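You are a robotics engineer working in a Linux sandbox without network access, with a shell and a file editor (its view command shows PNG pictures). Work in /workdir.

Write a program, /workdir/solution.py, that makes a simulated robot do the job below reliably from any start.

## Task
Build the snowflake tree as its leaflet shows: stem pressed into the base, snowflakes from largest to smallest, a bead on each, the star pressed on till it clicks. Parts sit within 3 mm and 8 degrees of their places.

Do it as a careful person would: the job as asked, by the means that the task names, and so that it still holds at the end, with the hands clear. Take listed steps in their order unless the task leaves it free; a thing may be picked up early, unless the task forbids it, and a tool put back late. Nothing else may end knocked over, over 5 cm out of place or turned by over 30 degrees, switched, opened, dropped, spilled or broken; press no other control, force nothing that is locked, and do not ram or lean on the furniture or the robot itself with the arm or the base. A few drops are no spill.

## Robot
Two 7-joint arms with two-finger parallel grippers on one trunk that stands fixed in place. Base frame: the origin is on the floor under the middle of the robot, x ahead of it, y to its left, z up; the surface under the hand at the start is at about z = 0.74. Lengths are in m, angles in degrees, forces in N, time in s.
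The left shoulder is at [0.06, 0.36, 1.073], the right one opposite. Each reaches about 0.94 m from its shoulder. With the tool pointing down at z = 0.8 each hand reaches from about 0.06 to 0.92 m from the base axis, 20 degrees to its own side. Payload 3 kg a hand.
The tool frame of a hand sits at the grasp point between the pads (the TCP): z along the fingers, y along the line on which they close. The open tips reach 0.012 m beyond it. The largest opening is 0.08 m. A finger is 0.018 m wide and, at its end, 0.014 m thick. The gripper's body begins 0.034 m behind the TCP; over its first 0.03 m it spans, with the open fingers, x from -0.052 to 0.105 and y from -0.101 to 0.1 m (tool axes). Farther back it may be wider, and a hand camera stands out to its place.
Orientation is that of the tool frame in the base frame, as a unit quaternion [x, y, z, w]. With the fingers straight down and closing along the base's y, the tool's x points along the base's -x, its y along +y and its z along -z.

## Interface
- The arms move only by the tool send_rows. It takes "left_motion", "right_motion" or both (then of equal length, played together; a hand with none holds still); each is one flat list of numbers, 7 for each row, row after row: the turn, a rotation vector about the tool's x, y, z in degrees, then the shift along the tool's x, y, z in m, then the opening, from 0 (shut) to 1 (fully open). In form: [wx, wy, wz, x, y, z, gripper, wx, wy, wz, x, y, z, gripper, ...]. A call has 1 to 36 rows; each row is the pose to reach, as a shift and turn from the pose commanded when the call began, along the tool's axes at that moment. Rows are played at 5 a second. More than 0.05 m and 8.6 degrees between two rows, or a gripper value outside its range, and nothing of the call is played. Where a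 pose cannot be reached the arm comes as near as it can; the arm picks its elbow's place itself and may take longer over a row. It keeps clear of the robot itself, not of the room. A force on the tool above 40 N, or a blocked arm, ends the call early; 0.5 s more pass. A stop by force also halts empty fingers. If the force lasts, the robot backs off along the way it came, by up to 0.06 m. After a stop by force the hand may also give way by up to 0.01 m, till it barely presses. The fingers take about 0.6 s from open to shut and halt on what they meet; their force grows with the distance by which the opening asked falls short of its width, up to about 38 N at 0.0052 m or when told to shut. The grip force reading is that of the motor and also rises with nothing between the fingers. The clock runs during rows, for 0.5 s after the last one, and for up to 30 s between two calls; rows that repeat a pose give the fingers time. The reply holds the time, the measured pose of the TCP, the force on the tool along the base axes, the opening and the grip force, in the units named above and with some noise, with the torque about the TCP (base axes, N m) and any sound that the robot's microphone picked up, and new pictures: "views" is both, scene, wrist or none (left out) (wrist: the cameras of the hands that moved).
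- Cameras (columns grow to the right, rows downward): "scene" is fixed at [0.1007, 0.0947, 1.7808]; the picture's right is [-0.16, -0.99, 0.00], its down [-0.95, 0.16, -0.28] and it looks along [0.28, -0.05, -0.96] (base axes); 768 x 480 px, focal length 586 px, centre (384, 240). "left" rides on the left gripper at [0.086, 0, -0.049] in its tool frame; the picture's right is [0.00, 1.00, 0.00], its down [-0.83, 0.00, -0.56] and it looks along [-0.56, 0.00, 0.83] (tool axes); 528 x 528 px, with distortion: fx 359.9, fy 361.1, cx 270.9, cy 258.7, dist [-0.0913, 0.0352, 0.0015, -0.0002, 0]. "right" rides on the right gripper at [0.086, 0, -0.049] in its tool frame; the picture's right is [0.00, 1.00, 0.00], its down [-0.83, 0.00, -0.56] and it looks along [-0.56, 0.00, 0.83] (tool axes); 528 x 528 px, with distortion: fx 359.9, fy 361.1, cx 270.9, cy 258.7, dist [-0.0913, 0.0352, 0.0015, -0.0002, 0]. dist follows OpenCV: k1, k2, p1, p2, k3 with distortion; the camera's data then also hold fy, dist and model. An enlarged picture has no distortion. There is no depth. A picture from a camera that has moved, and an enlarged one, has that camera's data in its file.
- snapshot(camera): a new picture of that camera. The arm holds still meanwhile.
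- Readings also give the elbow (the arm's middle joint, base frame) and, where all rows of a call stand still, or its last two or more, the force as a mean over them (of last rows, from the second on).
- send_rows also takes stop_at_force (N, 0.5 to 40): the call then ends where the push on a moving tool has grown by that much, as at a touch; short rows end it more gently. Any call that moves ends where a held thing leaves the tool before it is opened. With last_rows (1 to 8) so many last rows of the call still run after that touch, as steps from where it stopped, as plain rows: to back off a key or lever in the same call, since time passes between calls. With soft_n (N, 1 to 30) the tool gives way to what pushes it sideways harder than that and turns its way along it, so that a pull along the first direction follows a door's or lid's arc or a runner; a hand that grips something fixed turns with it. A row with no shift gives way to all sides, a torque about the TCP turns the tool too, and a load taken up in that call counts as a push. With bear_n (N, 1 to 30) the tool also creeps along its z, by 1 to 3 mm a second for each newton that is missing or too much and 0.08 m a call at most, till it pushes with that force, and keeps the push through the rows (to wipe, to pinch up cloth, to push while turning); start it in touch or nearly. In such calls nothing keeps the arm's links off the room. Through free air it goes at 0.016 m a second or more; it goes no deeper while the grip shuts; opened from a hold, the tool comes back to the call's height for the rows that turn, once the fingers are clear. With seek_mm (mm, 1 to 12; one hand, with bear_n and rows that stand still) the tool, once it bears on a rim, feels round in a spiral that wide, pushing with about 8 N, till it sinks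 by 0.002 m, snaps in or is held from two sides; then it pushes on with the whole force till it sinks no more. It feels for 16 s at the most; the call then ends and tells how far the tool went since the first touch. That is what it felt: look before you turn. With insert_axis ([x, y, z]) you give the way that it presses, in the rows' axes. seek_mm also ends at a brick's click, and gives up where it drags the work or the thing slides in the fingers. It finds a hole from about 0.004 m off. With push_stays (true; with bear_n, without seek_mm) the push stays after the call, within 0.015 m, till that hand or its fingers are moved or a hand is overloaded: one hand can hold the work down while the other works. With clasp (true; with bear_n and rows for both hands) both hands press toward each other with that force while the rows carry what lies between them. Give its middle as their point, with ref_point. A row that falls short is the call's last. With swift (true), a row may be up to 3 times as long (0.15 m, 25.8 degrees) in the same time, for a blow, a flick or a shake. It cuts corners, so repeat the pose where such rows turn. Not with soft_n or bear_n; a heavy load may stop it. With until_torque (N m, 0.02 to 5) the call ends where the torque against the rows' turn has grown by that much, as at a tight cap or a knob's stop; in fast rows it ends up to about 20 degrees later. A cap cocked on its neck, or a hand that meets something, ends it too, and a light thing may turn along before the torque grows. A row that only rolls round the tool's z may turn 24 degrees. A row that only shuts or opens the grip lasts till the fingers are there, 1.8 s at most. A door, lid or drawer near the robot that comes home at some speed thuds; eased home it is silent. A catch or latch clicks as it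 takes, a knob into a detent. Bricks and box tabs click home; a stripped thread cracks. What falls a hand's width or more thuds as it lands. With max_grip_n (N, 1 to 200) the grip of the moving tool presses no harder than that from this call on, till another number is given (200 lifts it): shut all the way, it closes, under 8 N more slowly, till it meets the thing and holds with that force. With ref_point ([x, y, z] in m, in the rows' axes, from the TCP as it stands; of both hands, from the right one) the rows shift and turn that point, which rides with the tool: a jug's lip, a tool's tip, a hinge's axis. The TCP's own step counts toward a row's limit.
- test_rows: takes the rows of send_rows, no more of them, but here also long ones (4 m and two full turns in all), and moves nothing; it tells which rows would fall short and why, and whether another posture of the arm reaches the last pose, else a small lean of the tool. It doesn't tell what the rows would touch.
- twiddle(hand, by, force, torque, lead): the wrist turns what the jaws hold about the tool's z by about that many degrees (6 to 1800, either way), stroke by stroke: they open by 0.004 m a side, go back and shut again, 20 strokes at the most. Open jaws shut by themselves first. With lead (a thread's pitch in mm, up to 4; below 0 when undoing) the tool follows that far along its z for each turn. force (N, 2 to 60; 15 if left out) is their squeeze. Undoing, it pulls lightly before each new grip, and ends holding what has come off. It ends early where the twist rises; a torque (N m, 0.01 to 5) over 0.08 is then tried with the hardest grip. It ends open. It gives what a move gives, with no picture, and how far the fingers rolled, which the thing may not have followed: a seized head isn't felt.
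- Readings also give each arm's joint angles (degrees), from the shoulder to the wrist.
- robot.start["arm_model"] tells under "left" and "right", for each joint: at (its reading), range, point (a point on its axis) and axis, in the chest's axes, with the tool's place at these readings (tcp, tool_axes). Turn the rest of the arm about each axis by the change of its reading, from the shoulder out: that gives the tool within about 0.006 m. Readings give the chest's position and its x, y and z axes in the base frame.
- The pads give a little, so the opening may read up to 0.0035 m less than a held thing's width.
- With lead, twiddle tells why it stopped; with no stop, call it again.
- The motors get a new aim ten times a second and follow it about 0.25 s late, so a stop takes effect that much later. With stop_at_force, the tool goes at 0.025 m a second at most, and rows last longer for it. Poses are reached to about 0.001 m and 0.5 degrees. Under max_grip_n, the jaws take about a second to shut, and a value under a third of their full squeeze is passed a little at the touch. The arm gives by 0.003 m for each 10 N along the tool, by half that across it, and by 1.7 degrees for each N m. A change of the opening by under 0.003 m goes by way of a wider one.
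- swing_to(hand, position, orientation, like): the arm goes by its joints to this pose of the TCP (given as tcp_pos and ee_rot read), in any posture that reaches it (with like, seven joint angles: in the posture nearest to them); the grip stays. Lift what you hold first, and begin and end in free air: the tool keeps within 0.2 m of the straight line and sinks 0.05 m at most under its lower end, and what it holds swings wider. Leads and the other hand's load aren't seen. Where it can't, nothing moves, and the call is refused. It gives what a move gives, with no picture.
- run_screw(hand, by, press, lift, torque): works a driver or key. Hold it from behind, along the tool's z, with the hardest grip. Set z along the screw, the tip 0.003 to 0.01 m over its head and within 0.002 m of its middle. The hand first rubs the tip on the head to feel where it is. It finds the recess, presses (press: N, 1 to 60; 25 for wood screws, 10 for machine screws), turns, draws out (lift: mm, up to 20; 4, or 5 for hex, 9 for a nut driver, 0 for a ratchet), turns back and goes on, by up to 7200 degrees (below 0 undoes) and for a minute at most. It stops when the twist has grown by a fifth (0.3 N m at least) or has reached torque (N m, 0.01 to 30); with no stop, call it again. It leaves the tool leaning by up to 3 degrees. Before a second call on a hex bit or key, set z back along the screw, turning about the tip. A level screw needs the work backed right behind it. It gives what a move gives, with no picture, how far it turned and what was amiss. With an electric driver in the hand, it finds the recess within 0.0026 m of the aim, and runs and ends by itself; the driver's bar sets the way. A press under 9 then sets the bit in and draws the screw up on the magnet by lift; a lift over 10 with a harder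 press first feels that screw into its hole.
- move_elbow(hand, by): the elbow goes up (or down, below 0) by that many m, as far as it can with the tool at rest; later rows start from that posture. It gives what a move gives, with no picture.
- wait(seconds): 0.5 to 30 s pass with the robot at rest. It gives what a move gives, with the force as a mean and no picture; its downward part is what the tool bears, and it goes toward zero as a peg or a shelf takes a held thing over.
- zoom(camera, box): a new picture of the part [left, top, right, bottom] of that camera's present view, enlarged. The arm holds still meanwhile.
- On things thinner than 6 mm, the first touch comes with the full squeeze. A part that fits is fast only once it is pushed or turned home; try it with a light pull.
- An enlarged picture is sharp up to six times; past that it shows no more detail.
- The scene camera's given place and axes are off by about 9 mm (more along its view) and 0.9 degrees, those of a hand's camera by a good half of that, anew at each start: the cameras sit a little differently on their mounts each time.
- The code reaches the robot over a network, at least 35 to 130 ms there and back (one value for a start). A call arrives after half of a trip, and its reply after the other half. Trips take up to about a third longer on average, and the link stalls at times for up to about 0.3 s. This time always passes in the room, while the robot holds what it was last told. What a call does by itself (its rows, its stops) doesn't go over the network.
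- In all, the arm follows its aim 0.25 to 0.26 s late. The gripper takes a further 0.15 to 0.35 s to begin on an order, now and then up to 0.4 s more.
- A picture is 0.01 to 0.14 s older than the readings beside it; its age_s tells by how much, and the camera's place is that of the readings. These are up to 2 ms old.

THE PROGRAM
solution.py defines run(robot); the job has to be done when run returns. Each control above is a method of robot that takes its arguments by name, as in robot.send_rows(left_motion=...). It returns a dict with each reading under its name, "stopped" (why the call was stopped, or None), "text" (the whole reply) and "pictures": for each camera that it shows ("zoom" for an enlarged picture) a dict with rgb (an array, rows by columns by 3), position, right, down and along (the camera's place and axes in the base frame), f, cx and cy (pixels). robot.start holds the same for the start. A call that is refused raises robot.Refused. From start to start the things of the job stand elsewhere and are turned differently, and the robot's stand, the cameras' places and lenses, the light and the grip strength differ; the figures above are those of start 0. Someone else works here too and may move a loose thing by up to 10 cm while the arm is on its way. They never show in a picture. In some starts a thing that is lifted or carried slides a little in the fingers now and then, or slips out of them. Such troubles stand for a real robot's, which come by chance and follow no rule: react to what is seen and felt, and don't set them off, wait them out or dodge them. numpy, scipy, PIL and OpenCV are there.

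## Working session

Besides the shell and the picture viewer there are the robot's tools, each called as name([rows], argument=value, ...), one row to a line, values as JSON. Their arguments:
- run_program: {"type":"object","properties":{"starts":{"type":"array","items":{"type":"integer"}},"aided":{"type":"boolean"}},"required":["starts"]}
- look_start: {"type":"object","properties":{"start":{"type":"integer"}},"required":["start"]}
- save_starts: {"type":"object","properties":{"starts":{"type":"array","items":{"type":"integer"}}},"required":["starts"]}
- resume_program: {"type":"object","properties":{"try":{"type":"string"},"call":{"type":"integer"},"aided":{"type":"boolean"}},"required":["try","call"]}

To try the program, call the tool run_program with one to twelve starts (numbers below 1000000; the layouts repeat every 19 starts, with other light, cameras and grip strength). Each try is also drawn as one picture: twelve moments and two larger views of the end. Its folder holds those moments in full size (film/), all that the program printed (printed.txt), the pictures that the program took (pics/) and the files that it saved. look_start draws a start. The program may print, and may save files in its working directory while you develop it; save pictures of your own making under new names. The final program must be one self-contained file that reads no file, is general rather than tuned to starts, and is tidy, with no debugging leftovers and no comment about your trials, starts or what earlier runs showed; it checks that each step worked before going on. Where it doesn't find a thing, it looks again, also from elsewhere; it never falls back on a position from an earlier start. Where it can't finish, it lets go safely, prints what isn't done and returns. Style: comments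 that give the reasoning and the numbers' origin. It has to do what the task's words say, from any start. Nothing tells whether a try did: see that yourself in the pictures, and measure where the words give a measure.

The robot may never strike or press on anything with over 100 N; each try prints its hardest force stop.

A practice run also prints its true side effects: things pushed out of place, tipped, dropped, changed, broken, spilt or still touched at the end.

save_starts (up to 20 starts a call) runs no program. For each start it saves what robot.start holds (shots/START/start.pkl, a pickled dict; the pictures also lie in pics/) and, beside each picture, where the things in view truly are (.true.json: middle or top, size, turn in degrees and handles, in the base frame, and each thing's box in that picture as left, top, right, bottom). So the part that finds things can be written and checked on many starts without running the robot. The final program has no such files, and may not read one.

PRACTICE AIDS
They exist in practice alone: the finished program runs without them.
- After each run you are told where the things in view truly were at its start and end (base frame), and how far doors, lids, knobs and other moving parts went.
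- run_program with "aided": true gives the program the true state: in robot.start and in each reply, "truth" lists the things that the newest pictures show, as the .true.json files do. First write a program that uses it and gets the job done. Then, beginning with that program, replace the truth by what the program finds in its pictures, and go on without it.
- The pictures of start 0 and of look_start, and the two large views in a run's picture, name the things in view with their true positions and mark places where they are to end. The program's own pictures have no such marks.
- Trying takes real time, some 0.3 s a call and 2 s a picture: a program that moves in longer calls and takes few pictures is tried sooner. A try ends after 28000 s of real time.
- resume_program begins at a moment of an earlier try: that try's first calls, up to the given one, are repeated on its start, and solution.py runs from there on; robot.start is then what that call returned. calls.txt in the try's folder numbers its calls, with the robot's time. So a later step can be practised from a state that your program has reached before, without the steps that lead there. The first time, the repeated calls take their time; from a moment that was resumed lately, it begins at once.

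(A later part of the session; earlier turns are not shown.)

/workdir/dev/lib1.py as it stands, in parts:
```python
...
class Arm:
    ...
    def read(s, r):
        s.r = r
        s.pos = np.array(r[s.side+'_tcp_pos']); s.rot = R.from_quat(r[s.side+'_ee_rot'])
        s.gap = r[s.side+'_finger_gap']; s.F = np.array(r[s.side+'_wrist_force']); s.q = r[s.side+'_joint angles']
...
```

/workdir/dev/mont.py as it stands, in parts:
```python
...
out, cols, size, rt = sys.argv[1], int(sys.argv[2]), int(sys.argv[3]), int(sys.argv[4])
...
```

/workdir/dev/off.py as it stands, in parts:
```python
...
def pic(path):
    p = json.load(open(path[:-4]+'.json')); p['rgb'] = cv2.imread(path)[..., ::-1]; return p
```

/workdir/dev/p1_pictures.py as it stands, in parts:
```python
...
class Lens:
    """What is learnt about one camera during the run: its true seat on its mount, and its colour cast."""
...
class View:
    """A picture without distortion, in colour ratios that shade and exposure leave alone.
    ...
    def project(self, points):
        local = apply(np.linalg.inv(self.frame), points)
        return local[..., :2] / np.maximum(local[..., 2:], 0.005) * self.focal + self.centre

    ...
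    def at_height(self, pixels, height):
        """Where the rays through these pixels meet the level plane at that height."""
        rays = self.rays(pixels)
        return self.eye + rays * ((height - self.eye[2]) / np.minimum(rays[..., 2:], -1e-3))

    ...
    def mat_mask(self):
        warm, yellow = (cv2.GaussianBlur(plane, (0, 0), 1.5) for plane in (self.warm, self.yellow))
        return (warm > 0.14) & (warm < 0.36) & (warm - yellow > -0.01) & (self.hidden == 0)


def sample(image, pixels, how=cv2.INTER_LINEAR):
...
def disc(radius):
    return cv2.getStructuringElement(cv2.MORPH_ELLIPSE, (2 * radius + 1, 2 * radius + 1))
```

```bash
cd /workdir && ls . dev runs && cat dev/head.py dev/p1_pictures.py
```

```text
.:
dev
pics
runs
shots
solution.py
start0

dev:
chroma.py
colors.py
e1.py
e2.py
e3.py
e4.py
e5.py
e6.py
e7.py
e8.py
head.py
lib0.py
lib1.py
mont.py
off.py
p1_pictures.py
p2_calib.py
t1.py

runs:
002_start4
003_start0
004_start3
005_start4
006_start4
007_start4
008_start4
009_start1
009_start10
009_start11
009_start2
009_start5
009_start8
010_start6
010_start7
010_start9
import cv2
import numpy as np
from scipy import ndimage
from scipy.optimize import least_squares
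from scipy.spatial.transform import Rotation
GRID_PITCH = 0.025
# ------------------------------------------------------------------ poses and pictures
# A pose is a 4x4 matrix in the base frame.

UP = np.array([0.0, 0.0, 1.0])


def pose(turn=np.eye(3), place=(0, 0, 0)):
    result = np.eye(4)
    result[:3, :3], result[:3, 3] = turn, place
    return result


def turn_about(axis, degrees):
    return Rotation.from_euler(axis, degrees, degrees=True).as_matrix()


def turn_by(vector):
    return Rotation.from_rotvec(vector).as_matrix()


def turn_between(start, end):
    """The least turn that takes the unit vector `start` to `end`."""
    normal = np.cross(start, end)
    size = np.linalg.norm(normal)
    return turn_by(normal / max(size, 1e-9) * np.arctan2(size, start @ end))


def apply(transform, points):
    return np.asarray(points, float) @ transform[:3, :3].T + transform[:3, 3]


def shifted(transform, by):
    return pose(transform[:3, :3], transform[:3, 3] + by)


def unit(vector):
    return vector / np.maximum(np.linalg.norm(vector, axis=-1, keepdims=True), 1e-12)


def angle_between(first, second):
    return np.degrees(np.arccos(np.clip(first @ second, -1, 1)))


def bearing(vector):
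    return np.degrees(np.arctan2(vector[1], vector[0]))


def towards(degrees):
    return turn_about("z", degrees)[:, 0]


def wrapped(degrees, period=360):
    return (degrees + period / 2) % period - period / 2


def apart(first, second):
    """Distance of two points as seen from above."""
    return float(np.hypot(first[0] - second[0], first[1] - second[1]))


def hand_turn(heading, lean=0.0):
    """Fingers down and the camera toward `heading`; `lean` swings the fingers toward the camera's side."""
    return turn_about("z", heading) @ turn_about("y", -lean) @ turn_about("x", 180)


class Lens:
    """What is learnt about one camera during the run: its true seat on its mount, and its colour cast."""

    def __init__(self):
        self.seat = np.eye(4)
        self.cast = None


class View:
    """A picture without distortion, in colour ratios that shade and exposure leave alone.

    warm = ln(R/G) and yellow = ln(G/B) are 0 on white. The mat reads about (0.22, 0.16), the table
    (0.14, 0.24), the stem (0.22, 0.38); beads are over 0.45 in warm, green under -0.15, gold over 0.5
    in yellow.
    """

    def __init__(self, picture, lens):
        self.lens = lens
        self.given = pose(np.column_stack([picture["right"], picture["down"], picture["along"]]),
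                          picture["position"])
        self.given[:3, :3] = Rotation.from_matrix(self.given[:3, :3]).as_matrix()
        self.focal = np.array([picture["f"], picture.get("fy", picture["f"])], float)
        self.centre = np.array([picture["cx"], picture["cy"]], float) - 0.5
        rgb = np.asarray(picture["rgb"], np.float32)
        if "dist" in picture:
            matrix = np.array([[self.focal[0], 0, self.centre[0]], [0, self.focal[1], self.centre[1]], [0, 0, 1]])
            rgb = cv2.undistort(rgb, matrix, np.asarray(picture["dist"], float))
        self.size = np.array(rgb.shape[1::-1])
        self.light = np.log(rgb.mean(axis=2) + 4)
        logs = np.log(cv2.GaussianBlur(rgb, (0, 0), 0.7) + 4)  # the 4 keeps the grain of dark pixels down
        self.warm, self.yellow = logs[..., 0] - logs[..., 1], logs[..., 1] - logs[..., 2]
        if lens.cast is None:
            pale = (abs(self.warm) < 0.1) & (abs(self.yellow) < 0.13) & (rgb.min(2) > 110) & (rgb.max(2) < 245)
            lens.cast = np.median([self.warm[pale], self.yellow[pale]], axis=1) if pale.sum() > 300 else np.zeros(2)
        self.warm -= lens.cast[0]
        self.yellow -= lens.cast[1]
        self.hidden = np.zeros(self.warm.shape, np.uint8)  # where the robot's own fingers are

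    @property
    def frame(self):
        return self.given @ self.lens.seat

    @property
    def eye(self):
        return self.frame[:3, 3]

    def project(self, points):
        local = apply(np.linalg.inv(self.frame), points)
        return local[..., :2] / np.maximum(local[..., 2:], 0.005) * self.focal + self.centre

    def rays(self, pixels):
        flat = (np.asarray(pixels, float) - self.centre) / self.focal
        return np.concatenate([flat, np.ones(flat.shape[:-1] + (1,))], axis=-1) @ self.frame[:3, :3].T

    def at_height(self, pixels, height):
        """Where the rays through these pixels meet the level plane at that height."""
        rays = self.rays(pixels)
        return self.eye + rays * ((height - self.eye[2]) / np.minimum(rays[..., 2:], -1e-3))

    def pixels_per_metre(self, point):
        return self.focal[0] / max((np.asarray(point) - self.eye) @ self.frame[:3, 2], 0.005)

    def shows(self, pixels, border=2):
        """Which of these pixels lie in the picture and not behind a finger."""
        inside = np.all((pixels >= border) & (pixels <= self.size - 1 - border), axis=-1)
        return inside & (sample(self.hidden, pixels, cv2.INTER_NEAREST) == 0)

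    def mat_mask(self):
        warm, yellow = (cv2.GaussianBlur(plane, (0, 0), 1.5) for plane in (self.warm, self.yellow))
        return (warm > 0.14) & (warm < 0.36) & (warm - yellow > -0.01) & (self.hidden == 0)


def sample(image, pixels, how=cv2.INTER_LINEAR):
    pixels = np.asarray(pixels, np.float32)
    count = pixels[..., 0].size
    if count == 0:
        return np.zeros(pixels.shape[:-1], image.dtype)
    grid = pixels if pixels.ndim == 3 else pixels.reshape(1, count, 2)
    return cv2.remap(image, grid, None, how, borderMode=cv2.BORDER_REPLICATE).reshape(pixels.shape[:-1])


def ramp(values, zero, one):
    return np.clip((values - zero) / (one - zero), 0, 1).astype(np.float32)


def disc(radius):
    return cv2.getStructuringElement(cv2.MORPH_ELLIPSE, (2 * radius + 1, 2 * radius + 1))
```

```bash
cd /workdir && cat dev/p2_calib.py dev/off.py dev/t1.py dev/lib1.py dev/mont.py
```

```text
# ------------------------------------------------------------------ camera calibration
# The hand cameras sit up to about 8 mm and 1 degree off their given places, and the holes allow under
# 3 mm. The mat's printed grid serves as the calibration target.

def grid_marks(view, most=900):
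    """Pixels on the mat's thin bright grid lines, and the direction of the line at each."""
    def slope(rows, columns):
        return ndimage.gaussian_filter(view.light, 1.1, order=(rows, columns))

    xx, xy, yy = slope(0, 2), slope(1, 1), slope(2, 0)
    spread = np.hypot((xx - yy) / 2, xy)
    sharp, blunt = (xx + yy) / 2 - spread, (xx + yy) / 2 + spread
    line = np.arctan2(xy, (xx - yy) / 2) / 2
    across = np.stack([-np.sin(line), np.cos(line)], axis=-1)
    offset = -(slope(0, 1) * across[..., 0] + slope(1, 0) * across[..., 1]) / np.minimum(sharp, -1e-6)
    on_mat = cv2.erode(view.mat_mask().astype(np.uint8), disc(5)) > 0
    rows, columns = np.nonzero(on_mat & (abs(offset) < 0.6) & (sharp < -0.006) & (abs(blunt) < -0.4 * sharp))
    # Of the stronger half, which is clear of the grain, take marks evenly from the whole picture.
    strong = np.nonzero(sharp[rows, columns] <= np.median(sharp[rows, columns]))[0] if len(rows) else rows
    chosen = strong[::len(strong) // most + 1]
    rows, columns = rows[chosen], columns[chosen]
    across = across[rows, columns]
    pixels = np.column_stack([columns, rows]) + across * offset[rows, columns, None]
    return pixels, across[:, ::-1] * [1, -1]


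def calibrate(views, height):
    """Set the seat of the views' camera. Returns the mat's height and turn, and the share of marks that fit.

    The views are added one by one: each then starts within half a grid square of where the earlier
    ones put the lines.
    """
    lens = views[0].lens

    def lines_of(view, marks, z):
        points = view.at_height(marks[0], z)
        steps = view.at_height(marks[0] + marks[1], z) - points
        return points, np.arctan2(steps[:, 1], steps[:, 0])

    def misses(values, batch):
        lens.seat = pose(turn_by(values[:3]), values[3:6])
        result = []
        for view, pixels, family in batch:
            local = (view.at_height(pixels, values[6]) - middle) @ turn_by(UP * values[7])
            place = local[np.arange(len(local)), family] - values[8:10][family]
            result.append(wrapped(place, GRID_PITCH) / 0.0004)
        return np.concatenate(result)

    def with_priors(values, batch):
        return np.concatenate([misses(values, batch), 3 * (values[:7] - expected) / doubt])

    expected = np.array([0, 0, 0, 0, 0, 0, height])
    doubt = np.array([0.006] * 3 + [0.003] * 3 + [0.004])
    values, batch, middle = np.concatenate([expected, np.zeros(3)]), [], None
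    lens.seat = np.eye(4)
    for view in views:
        marks = grid_marks(view)
        if len(marks[0]) < 100:
            continue
        points, directions = lines_of(view, marks, values[6])
        if not batch:
            middle = points.mean(axis=0)
            values[7] = np.angle(np.exp(4j * directions).sum()) / 4
        family = (abs(np.cos(directions - values[7])) > 0.7).astype(int)
        if not batch:
            local = (points - middle) @ turn_by(UP * values[7])
            for axis in (0, 1):
                wave = np.exp(2j * np.pi * local[family == axis, axis] / GRID_PITCH).sum()
                values[8 + axis] = np.angle(wave) / (2 * np.pi) * GRID_PITCH
        square = abs(np.sin(2 * (directions - values[7]))) < 0.45
        batch.append((view, marks[0][square], family[square]))
        for scale in (8.0, 1.5):
            values = least_squares(with_priors, values, args=(batch,), loss="cauchy", f_scale=scale,
                                   x_scale=0.003, max_nfev=20).x
    if len(batch) < 3:
        return height, 0.0, 0.0
    share = min(np.mean(abs(misses(values, [entry])) < 2) for entry in batch)
    return values[6], np.degrees(values[7]), share


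import json, glob, time, sys
for f in ('head','p1_pictures','p2_calib'): exec(open(f'/workdir/dev/{f}.py').read())
np.set_printoptions(precision=4, suppress=True, linewidth=170)
def pic(path):
    p = json.load(open(path[:-4]+'.json')); p['rgb'] = cv2.imread(path)[..., ::-1]; return p
exec(open('/workdir/dev/off.py').read())
for run in ('010_start6','010_start7','010_start9'):
  for side in ('left','right'):
    fs = sorted(glob.glob(f'runs/{run}/pics/*_{side}.png'))[1:7]
    if len(fs)<6: continue
    lens = Lens(); vs = [View(pic(f), lens) for f in fs]
    if run=='010_start6':
        m = grid_marks(vs[1]); P = vs[1].at_height(m[0], 0.752)
        ps = np.arange(0.015,0.032,0.0001); print('pitch', [ps[np.argmax([abs(np.exp(2j*np.pi*P[:,k]/p).sum()) for p in ps])] for k in (0,1)])
    for sub in (vs[1:], vs[1:4], vs[3:]):
        t=time.time(); r = calibrate(sub, 0.752)
        print(run, side, np.array(r), lens.seat[:3,3]*1000, Rotation.from_matrix(lens.seat[:3,:3]).as_rotvec(degrees=True), lens.cast, round(time.time()-t,1))
import numpy as np, cv2, pickle
from scipy.spatial.transform import Rotation as R
np.set_printoptions(precision=4, suppress=True, linewidth=160)
FLIP = R.from_euler('x', 180, degrees=True)
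def rot(head, lean):
    return R.from_euler('ZY', [head, -lean], degrees=True)*FLIP
class Arm:
    def __init__(s, robot, side):
        s.robot, s.side = robot, side
        s.read(robot.start); s.sync(); s.g = min(1, s.gap/0.08)
        s.head, s.lean = (180. if side=='left' else -180.), 0.
    def read(s, r):
        s.r = r
        s.pos = np.array(r[s.side+'_tcp_pos']); s.rot = R.from_quat(r[s.side+'_ee_rot'])
        s.gap = r[s.side+'_finger_gap']; s.F = np.array(r[s.side+'_wrist_force']); s.q = r[s.side+'_joint angles']
    def sync(s):
        s.cp, s.cr = s.pos.copy(), s.rot
    def go(s, pos=None, head=None, lean=None, g=None, step=0.04, hold=0, **kw):
        pos = s.cp if pos is None else np.array(pos, float)
        head = s.head if head is None else head; lean = s.lean if lean is None else lean
        s.g = s.g if g is None else g
        n = max(1, int(np.ceil(np.linalg.norm(pos-s.cp)/step)), int(np.ceil(np.hypot(head-s.head, lean-s.lean)/7.5)))
        path = [(s.cp+(pos-s.cp)*k/n, s.head+(head-s.head)*k/n, s.lean+(lean-s.lean)*k/n) for k in range(1,n+1)]
        path += [path[-1]]*hold
        while path:
            part, path = path[:18], path[18:]
            rows = [[*(s.cr.inv()*rot(h,l)).as_rotvec(degrees=True), *s.cr.inv().apply(p-s.cp), s.g] for p,h,l in part]
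            k = dict(kw)
            if path: k.pop('views', None)
            r = s.robot.send_rows(**{s.side+'_motion': [float(v) for row in rows for v in row]}, **k)
            s.read(r)
            s.cp, s.head, s.lean = part[-1]; s.cr = rot(s.head, s.lean)
            if r['stopped'] or any(k in kw for k in ('bear_n','soft_n','seek_mm')):
                print('stopped:', r['stopped']); s.sync(); return r
        return r
    def look(s, target, dist, head=0, lean=34, **kw):
        ro = rot(head, lean)
        pos = np.array(target) - dist*ro.apply([-0.562,0,0.827]) - ro.apply([0.086,0,-0.049])
        return s.go(pos, head, lean, **kw)
    def zoom(s, k=2, at=(271,259)):
        h = 264/k
        r = s.robot.zoom(camera=s.side, box=[at[0]-h, at[1]-h, at[0]+h, at[1]+h]); return r
    def say(s, tag=''):
        print(tag, s.side, 'err', (s.pos-s.cp)*1000, 'rot', (s.cr.inv()*s.rot).as_rotvec(degrees=True).round(2), 'q', s.q, 'F', s.F, 'gap', s.gap, s.r[s.side+'_gripper_force'], 'elbow', s.r[s.side+'_elbow'])
def extra(r):
    return [l for l in r['text'].split('\n') if not l.startswith(('left_','right_','chest','time','left joints','right joints'))]
def tr(r, word):
    return [(t['name'][:14], t['centre'], t['yaw'], t['tilt'], t['foot_top_z']) for t in r.get('truth', []) if word in t['name']]
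def settle(A, n=2):
    for i in range(n):
        A.go(hold=1)
def reach(A, p, head=None, lean=None, n=3, tol=0.0003, verbose=False, **kw):
    p = np.array(p, float)
    A.go(p, head, lean, hold=1, **kw)
    for i in range(n):
        e = p - A.pos
        if verbose: print('   reach err', e*1000)
        if np.abs(e).max() < tol: break
        A.go(A.cp+e, hold=1)
    if verbose: print('   final err', (p-A.pos)*1000)
import sys, cv2, numpy as np
# usage: mont.py out cols size rot180(0/1) files...
out, cols, size, rt = sys.argv[1], int(sys.argv[2]), int(sys.argv[3]), int(sys.argv[4])
ims=[]
for f in sys.argv[5:]:
    im=cv2.imread(f)
    if rt: im=cv2.rotate(im,cv2.ROTATE_180)
    h,w=im.shape[:2]; s=size/max(h,w)
    im=cv2.resize(im,(round(w*s),round(h*s)),interpolation=cv2.INTER_AREA if s<1 else cv2.INTER_CUBIC)
    c=np.zeros((size,size,3),np.uint8); c[:im.shape[0],:im.shape[1]]=im
    cv2.putText(c,f.split('/')[-1][:-4],(3,14),0,0.5,(0,255,255),1)
    ims.append(c)
while len(ims)%cols: ims.append(np.zeros_like(ims[0]))
cv2.imwrite(out,np.vstack([np.hstack(ims[i:i+cols]) for i in range(0,len(ims),cols)]))
```

View /workdir/start0/pics/000_scene.png

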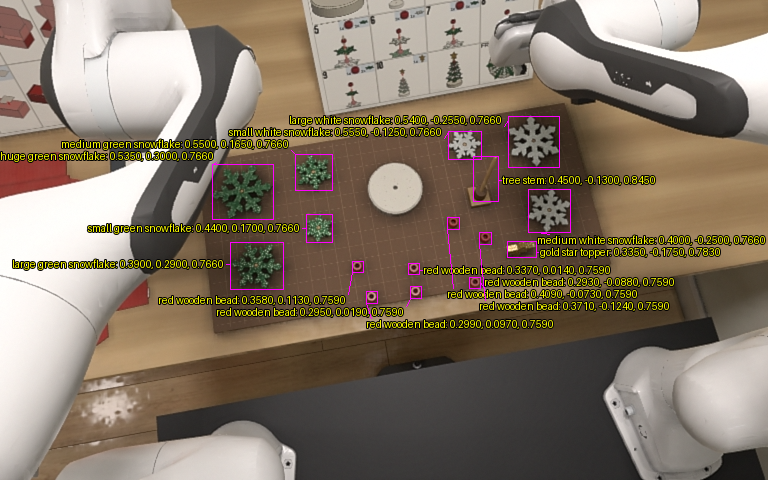

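```bash
cd /workdir && ls runs/003_start0/pics runs/004_start3/pics runs/010_start7/pics runs/008_start4/pics | grep -v json | tr '\n' ' ' && python dev/mont.py /tmp/a.png 3 480 0 $(ls runs/010_start7/pics/*_left.png | sed -n 2,7p)
```

```text
runs/003_start0/pics: 000_left.png 000_right.png 000_scene.png 003_right.png 003_scene.png 004_right.png 004_scene.png 005_zoom.png 006_zoom.png 007_zoom.png 008_zoom.png  runs/004_start3/pics: 000_left.png 000_right.png 000_scene.png 005_zoom.png 006_zoom.png 007_zoom.png 010_zoom.png 014_zoom.png 019_zoom.png 021_zoom.png 025_zoom.png 031_zoom.png 033_zoom.png 036_zoom.png 038_zoom.png  runs/008_start4/pics: 022_right.png 037_left.png 039_left.png 046_left.png 047_left.png 048_left.png 050_left.png 060_left.png 061_left.png 068_left.png 070_left.png 071_left.png 072_left.png 084_right.png 085_right.png 092_right.png 094_right.png 095_right.png 096_right.png 106_right.png 107_right.png 114_right.png 115_right.png 116_right.png 118_right.png 123_zoom.png  runs/010_start7/pics: 000_left.png 000_right.png 000_scene.png 008_left.png 010_left.png 013_left.png 015_left.png 017_left.png 020_left.png 026_right.png 029_right.png 031_right.png 033_right.png 036_right.png 038_right.png 045_right.png 046_zoom.png 050_right.png 051_zoom.png 
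```

View /tmp/a.png

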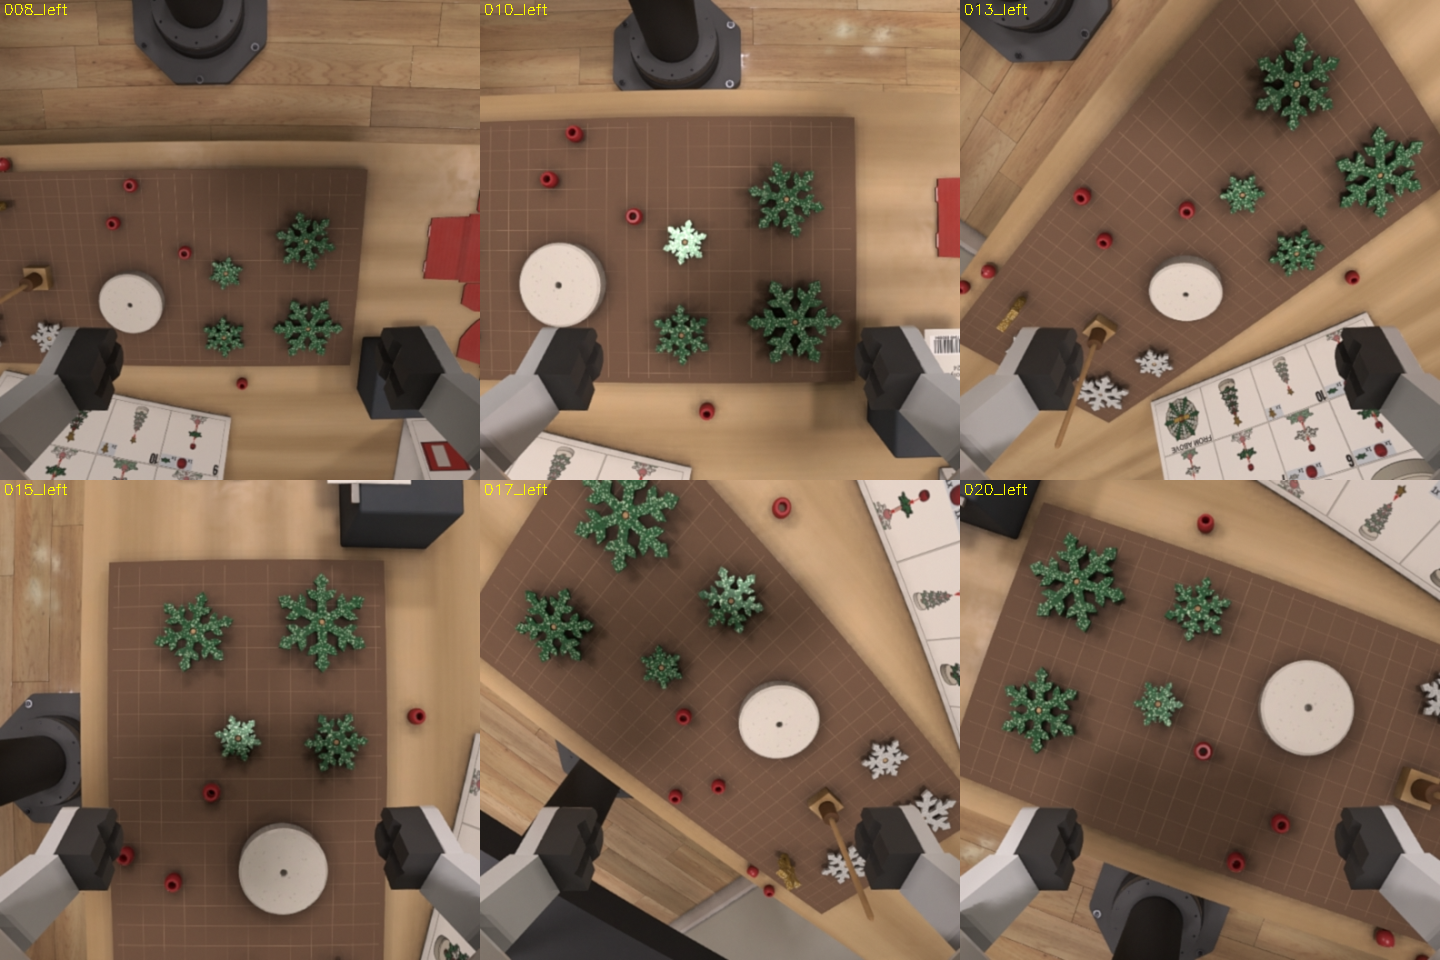

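```bash
cd /workdir && cat > dev/t2.py <<'E'
exec(open('/workdir/dev/off.py').read())
outs=[]
for f in ('runs/010_start7/pics/010_left.png','runs/010_start7/pics/020_left.png','runs/010_start9/pics/'+sorted(x.split('/')[-1] for x in glob.glob('runs/010_start9/pics/*_left.png'))[6]):
    v = View(pic(f), Lens())
    c = v.at_height(v.centre, .752)
    xs = c[0]+np.arange(-220,220)*0.001; ys = c[1]+np.arange(-300,300)*0.001
    X,Y = np.meshgrid(xs,ys,indexing='ij')
    px = v.project(np.stack([X,Y,np.full_like(X,.752)],-1))
    L = sample(v.light.astype(np.float32), px)
    hp = L-cv2.medianBlur((L*40).astype(np.uint8),15)/40
    outs.append(np.clip(128+hp*1200,0,255).astype(np.uint8))
cv2.imwrite('/tmp/a.png', cv2.resize(np.hstack(outs[:2]),None,fx=1.3,fy=1.3))
E
python dev/t2.py
```

```text
(no output)
```

View /tmp/a.png

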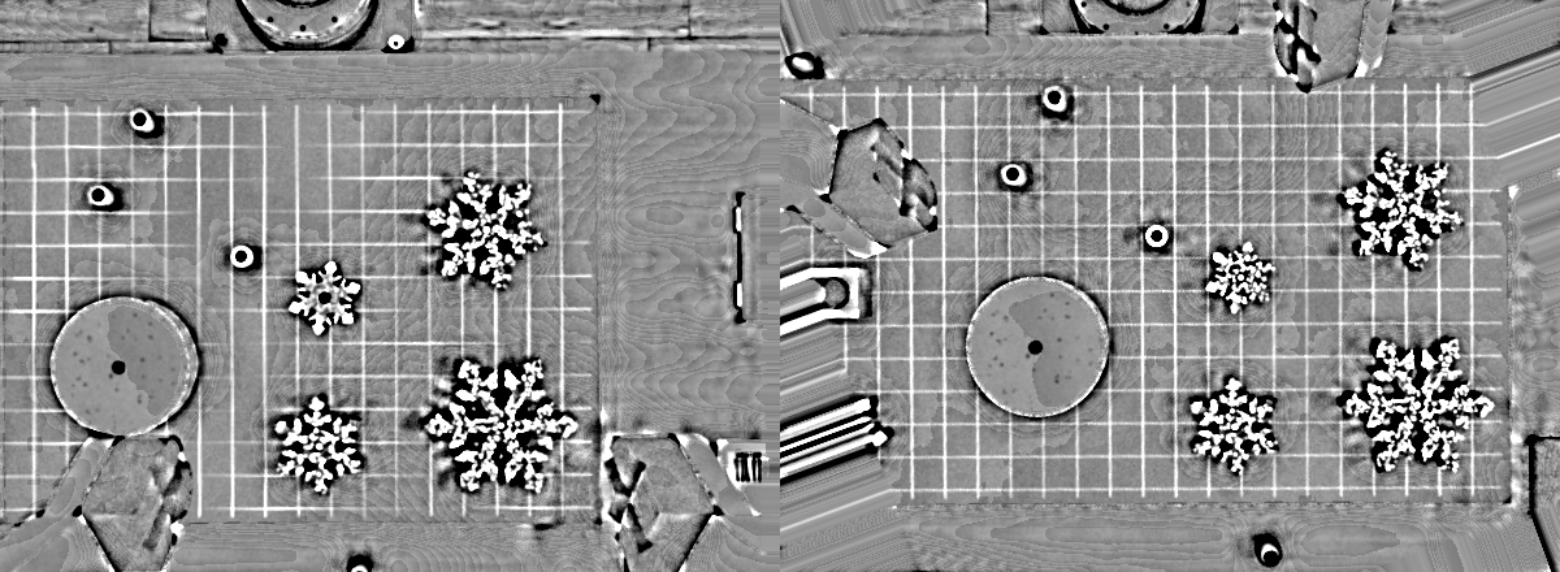

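```bash
cd /workdir && sed -i 's/GRID_PITCH = 0.025/GRID_PITCH = 0.0254/' dev/head.py && python dev/t1.py
```

```text
pitch [np.float64(0.025599999999999935), np.float64(0.025499999999999936)]
010_start6 left [ 0.7518 -0.0204  0.9679] [ 0.3253 -4.2561  3.7869] [-0.2012 -0.2892  0.6935] [-0.0103  0.0032] 0.7
010_start6 left [ 0.7522 -0.0487  0.9703] [ 0.6479 -3.8012  3.4477] [-0.1494 -0.345   0.7057] [-0.0103  0.0032] 0.4
010_start6 left [ 0.7513 -0.1003  0.9836] [ 0.3773 -4.0011  4.3762] [-0.1682 -0.3053  0.7812] [-0.0103  0.0032] 0.4
010_start7 left [0.7522 0.0869 0.9808] [-0.5718  4.4627 -0.7177] [ 0.1287 -0.0892  0.1779] [0.0761 0.0553] 0.7
010_start7 left [0.7515 0.1604 0.9897] [-0.5595  4.7208 -0.1932] [ 0.1574 -0.0678  0.0994] [0.0761 0.0553] 0.3
010_start7 left [0.7531 0.2955 0.9808] [-1.1514  3.941  -1.6256] [ 0.0946 -0.0279 -0.0151] [0.0761 0.0553] 0.2
010_start7 right [0.6015 2.8434 0.1153] [ 209.6658 -126.571   134.6968] [ 0.2203  0.5039 -2.4174] [0.0288 0.0181] 1.4
010_start7 right [0.6055 3.6319 0.1077] [ 208.5453 -128.771   130.9926] [ 0.1826  0.5256 -3.2198] [0.0288 0.0181] 0.7
010_start7 right [ 0.7517 -0.1195  0.987 ] [  0.2643  -2.296  -14.8443] [0.1671 0.5491 0.5549] [0.0288 0.0181] 0.3
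010_start9 left [0.7517 0.1036 0.9814] [-4.6912  5.3452 -0.4281] [-0.1803  0.2217 -0.5072] [ 0.0147 -0.0147] 0.6
010_start9 left [0.7514 0.1932 0.9839] [-4.3913  5.7487 -0.063 ] [-0.134   0.2199 -0.5981] [ 0.0147 -0.0147] 0.3
010_start9 left [0.7519 0.1608 0.9895] [-4.5171  5.2818 -0.73  ] [-0.1877  0.1696 -0.5659] [ 0.0147 -0.0147] 0.3
010_start9 right [ 0.8111 -3.9185  0.107 ] [-158.1622   92.0357  -41.1203] [-0.0748  0.0622  3.8193] [ 0.0165 -0.0161] 1.3
010_start9 right [ 0.8078 -0.0101  0.1524] [-153.952  102.335  -37.275] [-0.1507  0.2572 -0.1068] [ 0.0165 -0.0161] 0.6
010_start9 right [ 0.7407 -0.7638  0.539 ] [-141.3026    7.1037   29.1376] [-0.1227  0.2169  0.6247] [ 0.0165 -0.0161] 0.4
```

```bash
cd /workdir && cat > dev/t3.py <<'E'
import json, numpy as np, glob
np.set_printoptions(precision=3, suppress=True, linewidth=200)
for s in range(19):
    T={}
    beads=set()
    for f in glob.glob(f'shots/{s}/pics/*.true.json'):
        d=json.load(open(f)); d = d if isinstance(d,list) else d.get('things',d)
        for t in d:
            if 'bead' in t['name']: beads.add(tuple(t['centre']))
            else: T[t['name']]=t['centre']
    off=np.array(T['tree stem'])[:2]-[.45,-.13]
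    b=off+[.49,.02]; L=np.array([.06,.36]); R=np.array([.06,-.36])
    print(s, off, 'L/R->tree %.2f %.2f'%(np.linalg.norm(b-L),np.linalg.norm(b-R)), ' '.join('(%.0f,%.0f%s)'%((x-off[0])*1e3,(y-off[1])*1e3,'' if abs(z-.759)<.001 else ',%.0f'%(z*1e3)) for x,y,z in sorted(beads)))
E
python dev/t3.py; cat dev/e8.py | head -60
```

```text
0 [0. 0.] L/R->tree 0.55 0.57 (293,-88) (295,19) (299,97) (337,14) (358,113) (371,-124) (409,-73)
1 [ 0.2  -0.15] L/R->tree 0.80 0.67 (261,-3,747) (302,-100) (321,198) (381,-54) (408,96) (439,-379,747) (651,17,747)
2 [ 0.15 -0.05] L/R->tree 0.70 0.67 (262,215,747) (292,-154) (300,63) (380,125) (381,58) (584,29) (628,294,747)
3 [0.25 0.  ] L/R->tree 0.76 0.78 (265,-24,747) (274,139,747) (293,-105) (326,139) (332,-66) (361,33) (383,-116)
4 [0.15 0.  ] L/R->tree 0.67 0.69 (302,142) (307,-83) (336,102) (364,-97) (391,-51) (442,-79) (572,43)
5 [0.05 0.  ] L/R->tree 0.59 0.61 (269,-21,747) (321,163) (392,77) (414,-70) (508,102) (570,-24) (609,33)
6 [ 0.2  -0.05] L/R->tree 0.74 0.71 (265,-85,747) (299,69) (411,104) (448,-94) (479,106) (629,272,747) (639,206,750)
7 [ 0.2  -0.05] L/R->tree 0.74 0.71 (258,-225,747) (273,-166,750) (307,33) (363,2) (409,108) (430,-375,747) (653,193,747)
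8 [ 0.1 -0.1] L/R->tree 0.69 0.60 (265,-102,747) (293,-274) (380,-51) (396,84) (403,-125) (413,-13) (459,-88)
9 [ 0.2 -0.1] L/R->tree 0.77 0.69 (251,-205,747) (268,-154,747) (388,67) (427,-169) (562,-57) (610,99) (626,-39,751)
10 [0.1 0. ] L/R->tree 0.63 0.65 (249,-83,747) (262,107,747) (268,-246,747) (268,-151,747) (305,17) (313,98) (564,99)
11 [ 0.15 -0.05] L/R->tree 0.70 0.67 (289,-254) (293,40) (404,32) (442,-333) (472,-91) (580,18) (594,-52)
12 [0.1  0.05] L/R->tree 0.60 0.68 (257,-101,747) (272,89,747) (305,147) (397,-131) (530,399,747) (613,135) (652,297,747)
13 [ 0.1  -0.15] L/R->tree 0.72 0.58 (250,-24,747) (261,57,747) (291,288) (298,216) (330,-106) (486,-74) (531,101)
14 [ 0.05 -0.05] L/R->tree 0.62 0.58 (274,118,747) (298,218) (303,17) (403,-167) (417,-52) (492,95) (589,-3)
15 [0. 0.] L/R->tree 0.55 0.57 (267,255,747) (304,-251) (304,-103) (388,-65) (394,391,747) (448,94) (577,93)
16 [ 0.2 -0.1] L/R->tree 0.77 0.69 (294,163) (358,104) (374,160) (415,59) (479,396,747) (488,-105) (579,45)
17 [0.1 0. ] L/R->tree 0.63 0.65 (255,228,747) (270,-105,747) (273,-189,747) (304,63) (378,119) (486,-124) (603,100)
18 [0.   0.05] L/R->tree 0.52 0.61 (264,91,747) (271,-55,747) (273,-6,747) (302,178) (394,-2) (395,-146) (427,407,747)
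def run(robot):
    L, Rr = Arm(robot,'left'), Arm(robot,'right')
    T0 = robot.start['truth']
    o = np.array([t for t in T0 if t['name']=='tree stem'][0]['centre'])-[0.45,-0.13,0.845]; o[2]=0
    log = open('log.txt','w')
    import time
    t=time.time(); r = robot.test_rows(right_motion=[0,0,-100,-0.6,0,0,1, 0,0,-100,0,0,0.1,1]); print({k:v for k,v in r.items()}, time.time()-t, file=log)
    r = robot.test_rows(right_motion=[0,0,-100,0,0,0.05,1, 0,0,-200,0,0,0.05,1, 0,0,-300,0,0,0.05,1]); print(r, file=log)
    r = robot.test_rows(right_motion=[0,0,-10,0,0,0.05,1]); print(r, file=log)
    Rr.go([0.4,-0.42,1.1]); L.go([0.4,0.42,1.1])
    for A, s in ((L,1),(Rr,-1)):
        A.look([0.58,s*0.15,0.75], 0.5, s*180, 20, hold=1); robot.snapshot(camera=A.side)
        M = o+[0.45,0.02,0.752]
        for (dx,dy,dist,head,lean) in [(-0.02,0.2,0.4,180,34),(0,0.08,0.42,135,5),(0,0.18,0.38,90,34),(0,0.05,0.42,45,10),(0,0.1,0.36,20,34)]:
            A.look(M+[dx,s*dy,0], dist, s*head, lean, hold=1); r=robot.snapshot(camera=A.side)
            print(A.side, A.pos, A.pos-A.cp, A.q, r['pictures'].keys(), file=log)
        A.go(A.cp*[1,1,0]+[0,0,1.08])
        for t in T0:
            if 'bead' in t['name'] and t['tilt'] not in (0,180) and s*(t['centre'][1]-o[1])>0:
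                c=np.array(t['centre'])
                A.go([min(c[0],0.5+o[0]),c[1],1.06], s*180, 0)
                A.look(c, 0.33, s*180, 10, hold=1); robot.snapshot(camera=A.side); A.zoom(6)
                A.go(A.cp*[1,1,0]+[0,0,1.08])
                A.look(c, 0.36, s*100, 10, hold=1); robot.snapshot(camera=A.side); A.zoom(6)
                A.go(A.cp*[1,1,0]+[0,0,1.08])
        A.go([0.4,s*0.42,1.1], s*180, 0)
```

```bash
cd /workdir && cat > dev/t4.py <<'E'
exec(open('/workdir/dev/off.py').read())
# colour statistics of mat / table per picture
for run in ('010_start6','010_start7','010_start9'):
  for side in ('left','right'):
    fs = sorted(glob.glob(f'runs/{run}/pics/*_{side}.png'))[1:7]
    if len(fs)<6: continue
    lens = Lens(); lens.cast=np.zeros(2); out=[]
    for f in fs:
        v=View(pic(f), lens); m=cv2.erode(v.mat_mask().astype(np.uint8),disc(4))>0
        out.append('(%.3f %.3f %.2f|%d)'%(np.median(v.warm[m]),np.median(v.yellow[m]),np.median(v.light[m]),m.sum()/1000))
    print(run,side,*out)
E
python dev/t4.py; python dev/mont.py /tmp/a.png 3 480 0 $(ls runs/010_start7/pics/*_right.png | sed -n 2,7p)
```

```text
010_start6 left (0.206 0.175 4.59|54) (0.206 0.176 4.60|73) (0.204 0.174 4.72|88) (0.205 0.176 4.64|85) (0.204 0.177 4.64|85) (0.205 0.175 4.64|107)
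010_start7 left (0.296 0.228 4.36|59) (0.291 0.223 4.54|83) (0.292 0.224 4.53|95) (0.294 0.229 4.42|101) (0.291 0.227 4.47|98) (0.293 0.225 4.44|120)
010_start7 right (0.247 0.184 4.53|61) (0.246 0.185 4.50|80) (0.246 0.183 4.50|93) (0.245 0.185 4.51|93) (0.247 0.187 4.37|94) (0.246 0.185 4.48|115)
010_start9 left (0.231 0.151 4.49|57) (0.234 0.154 4.38|83) (0.231 0.151 4.54|97) (0.235 0.157 4.33|99) (0.233 0.155 4.41|98) (0.233 0.152 4.42|117)
010_start9 right (0.230 0.147 4.67|77) (0.231 0.149 4.56|91) (0.231 0.146 4.62|109) (0.232 0.150 4.55|110) (0.228 0.147 4.66|108) (0.230 0.146 4.68|133)
```

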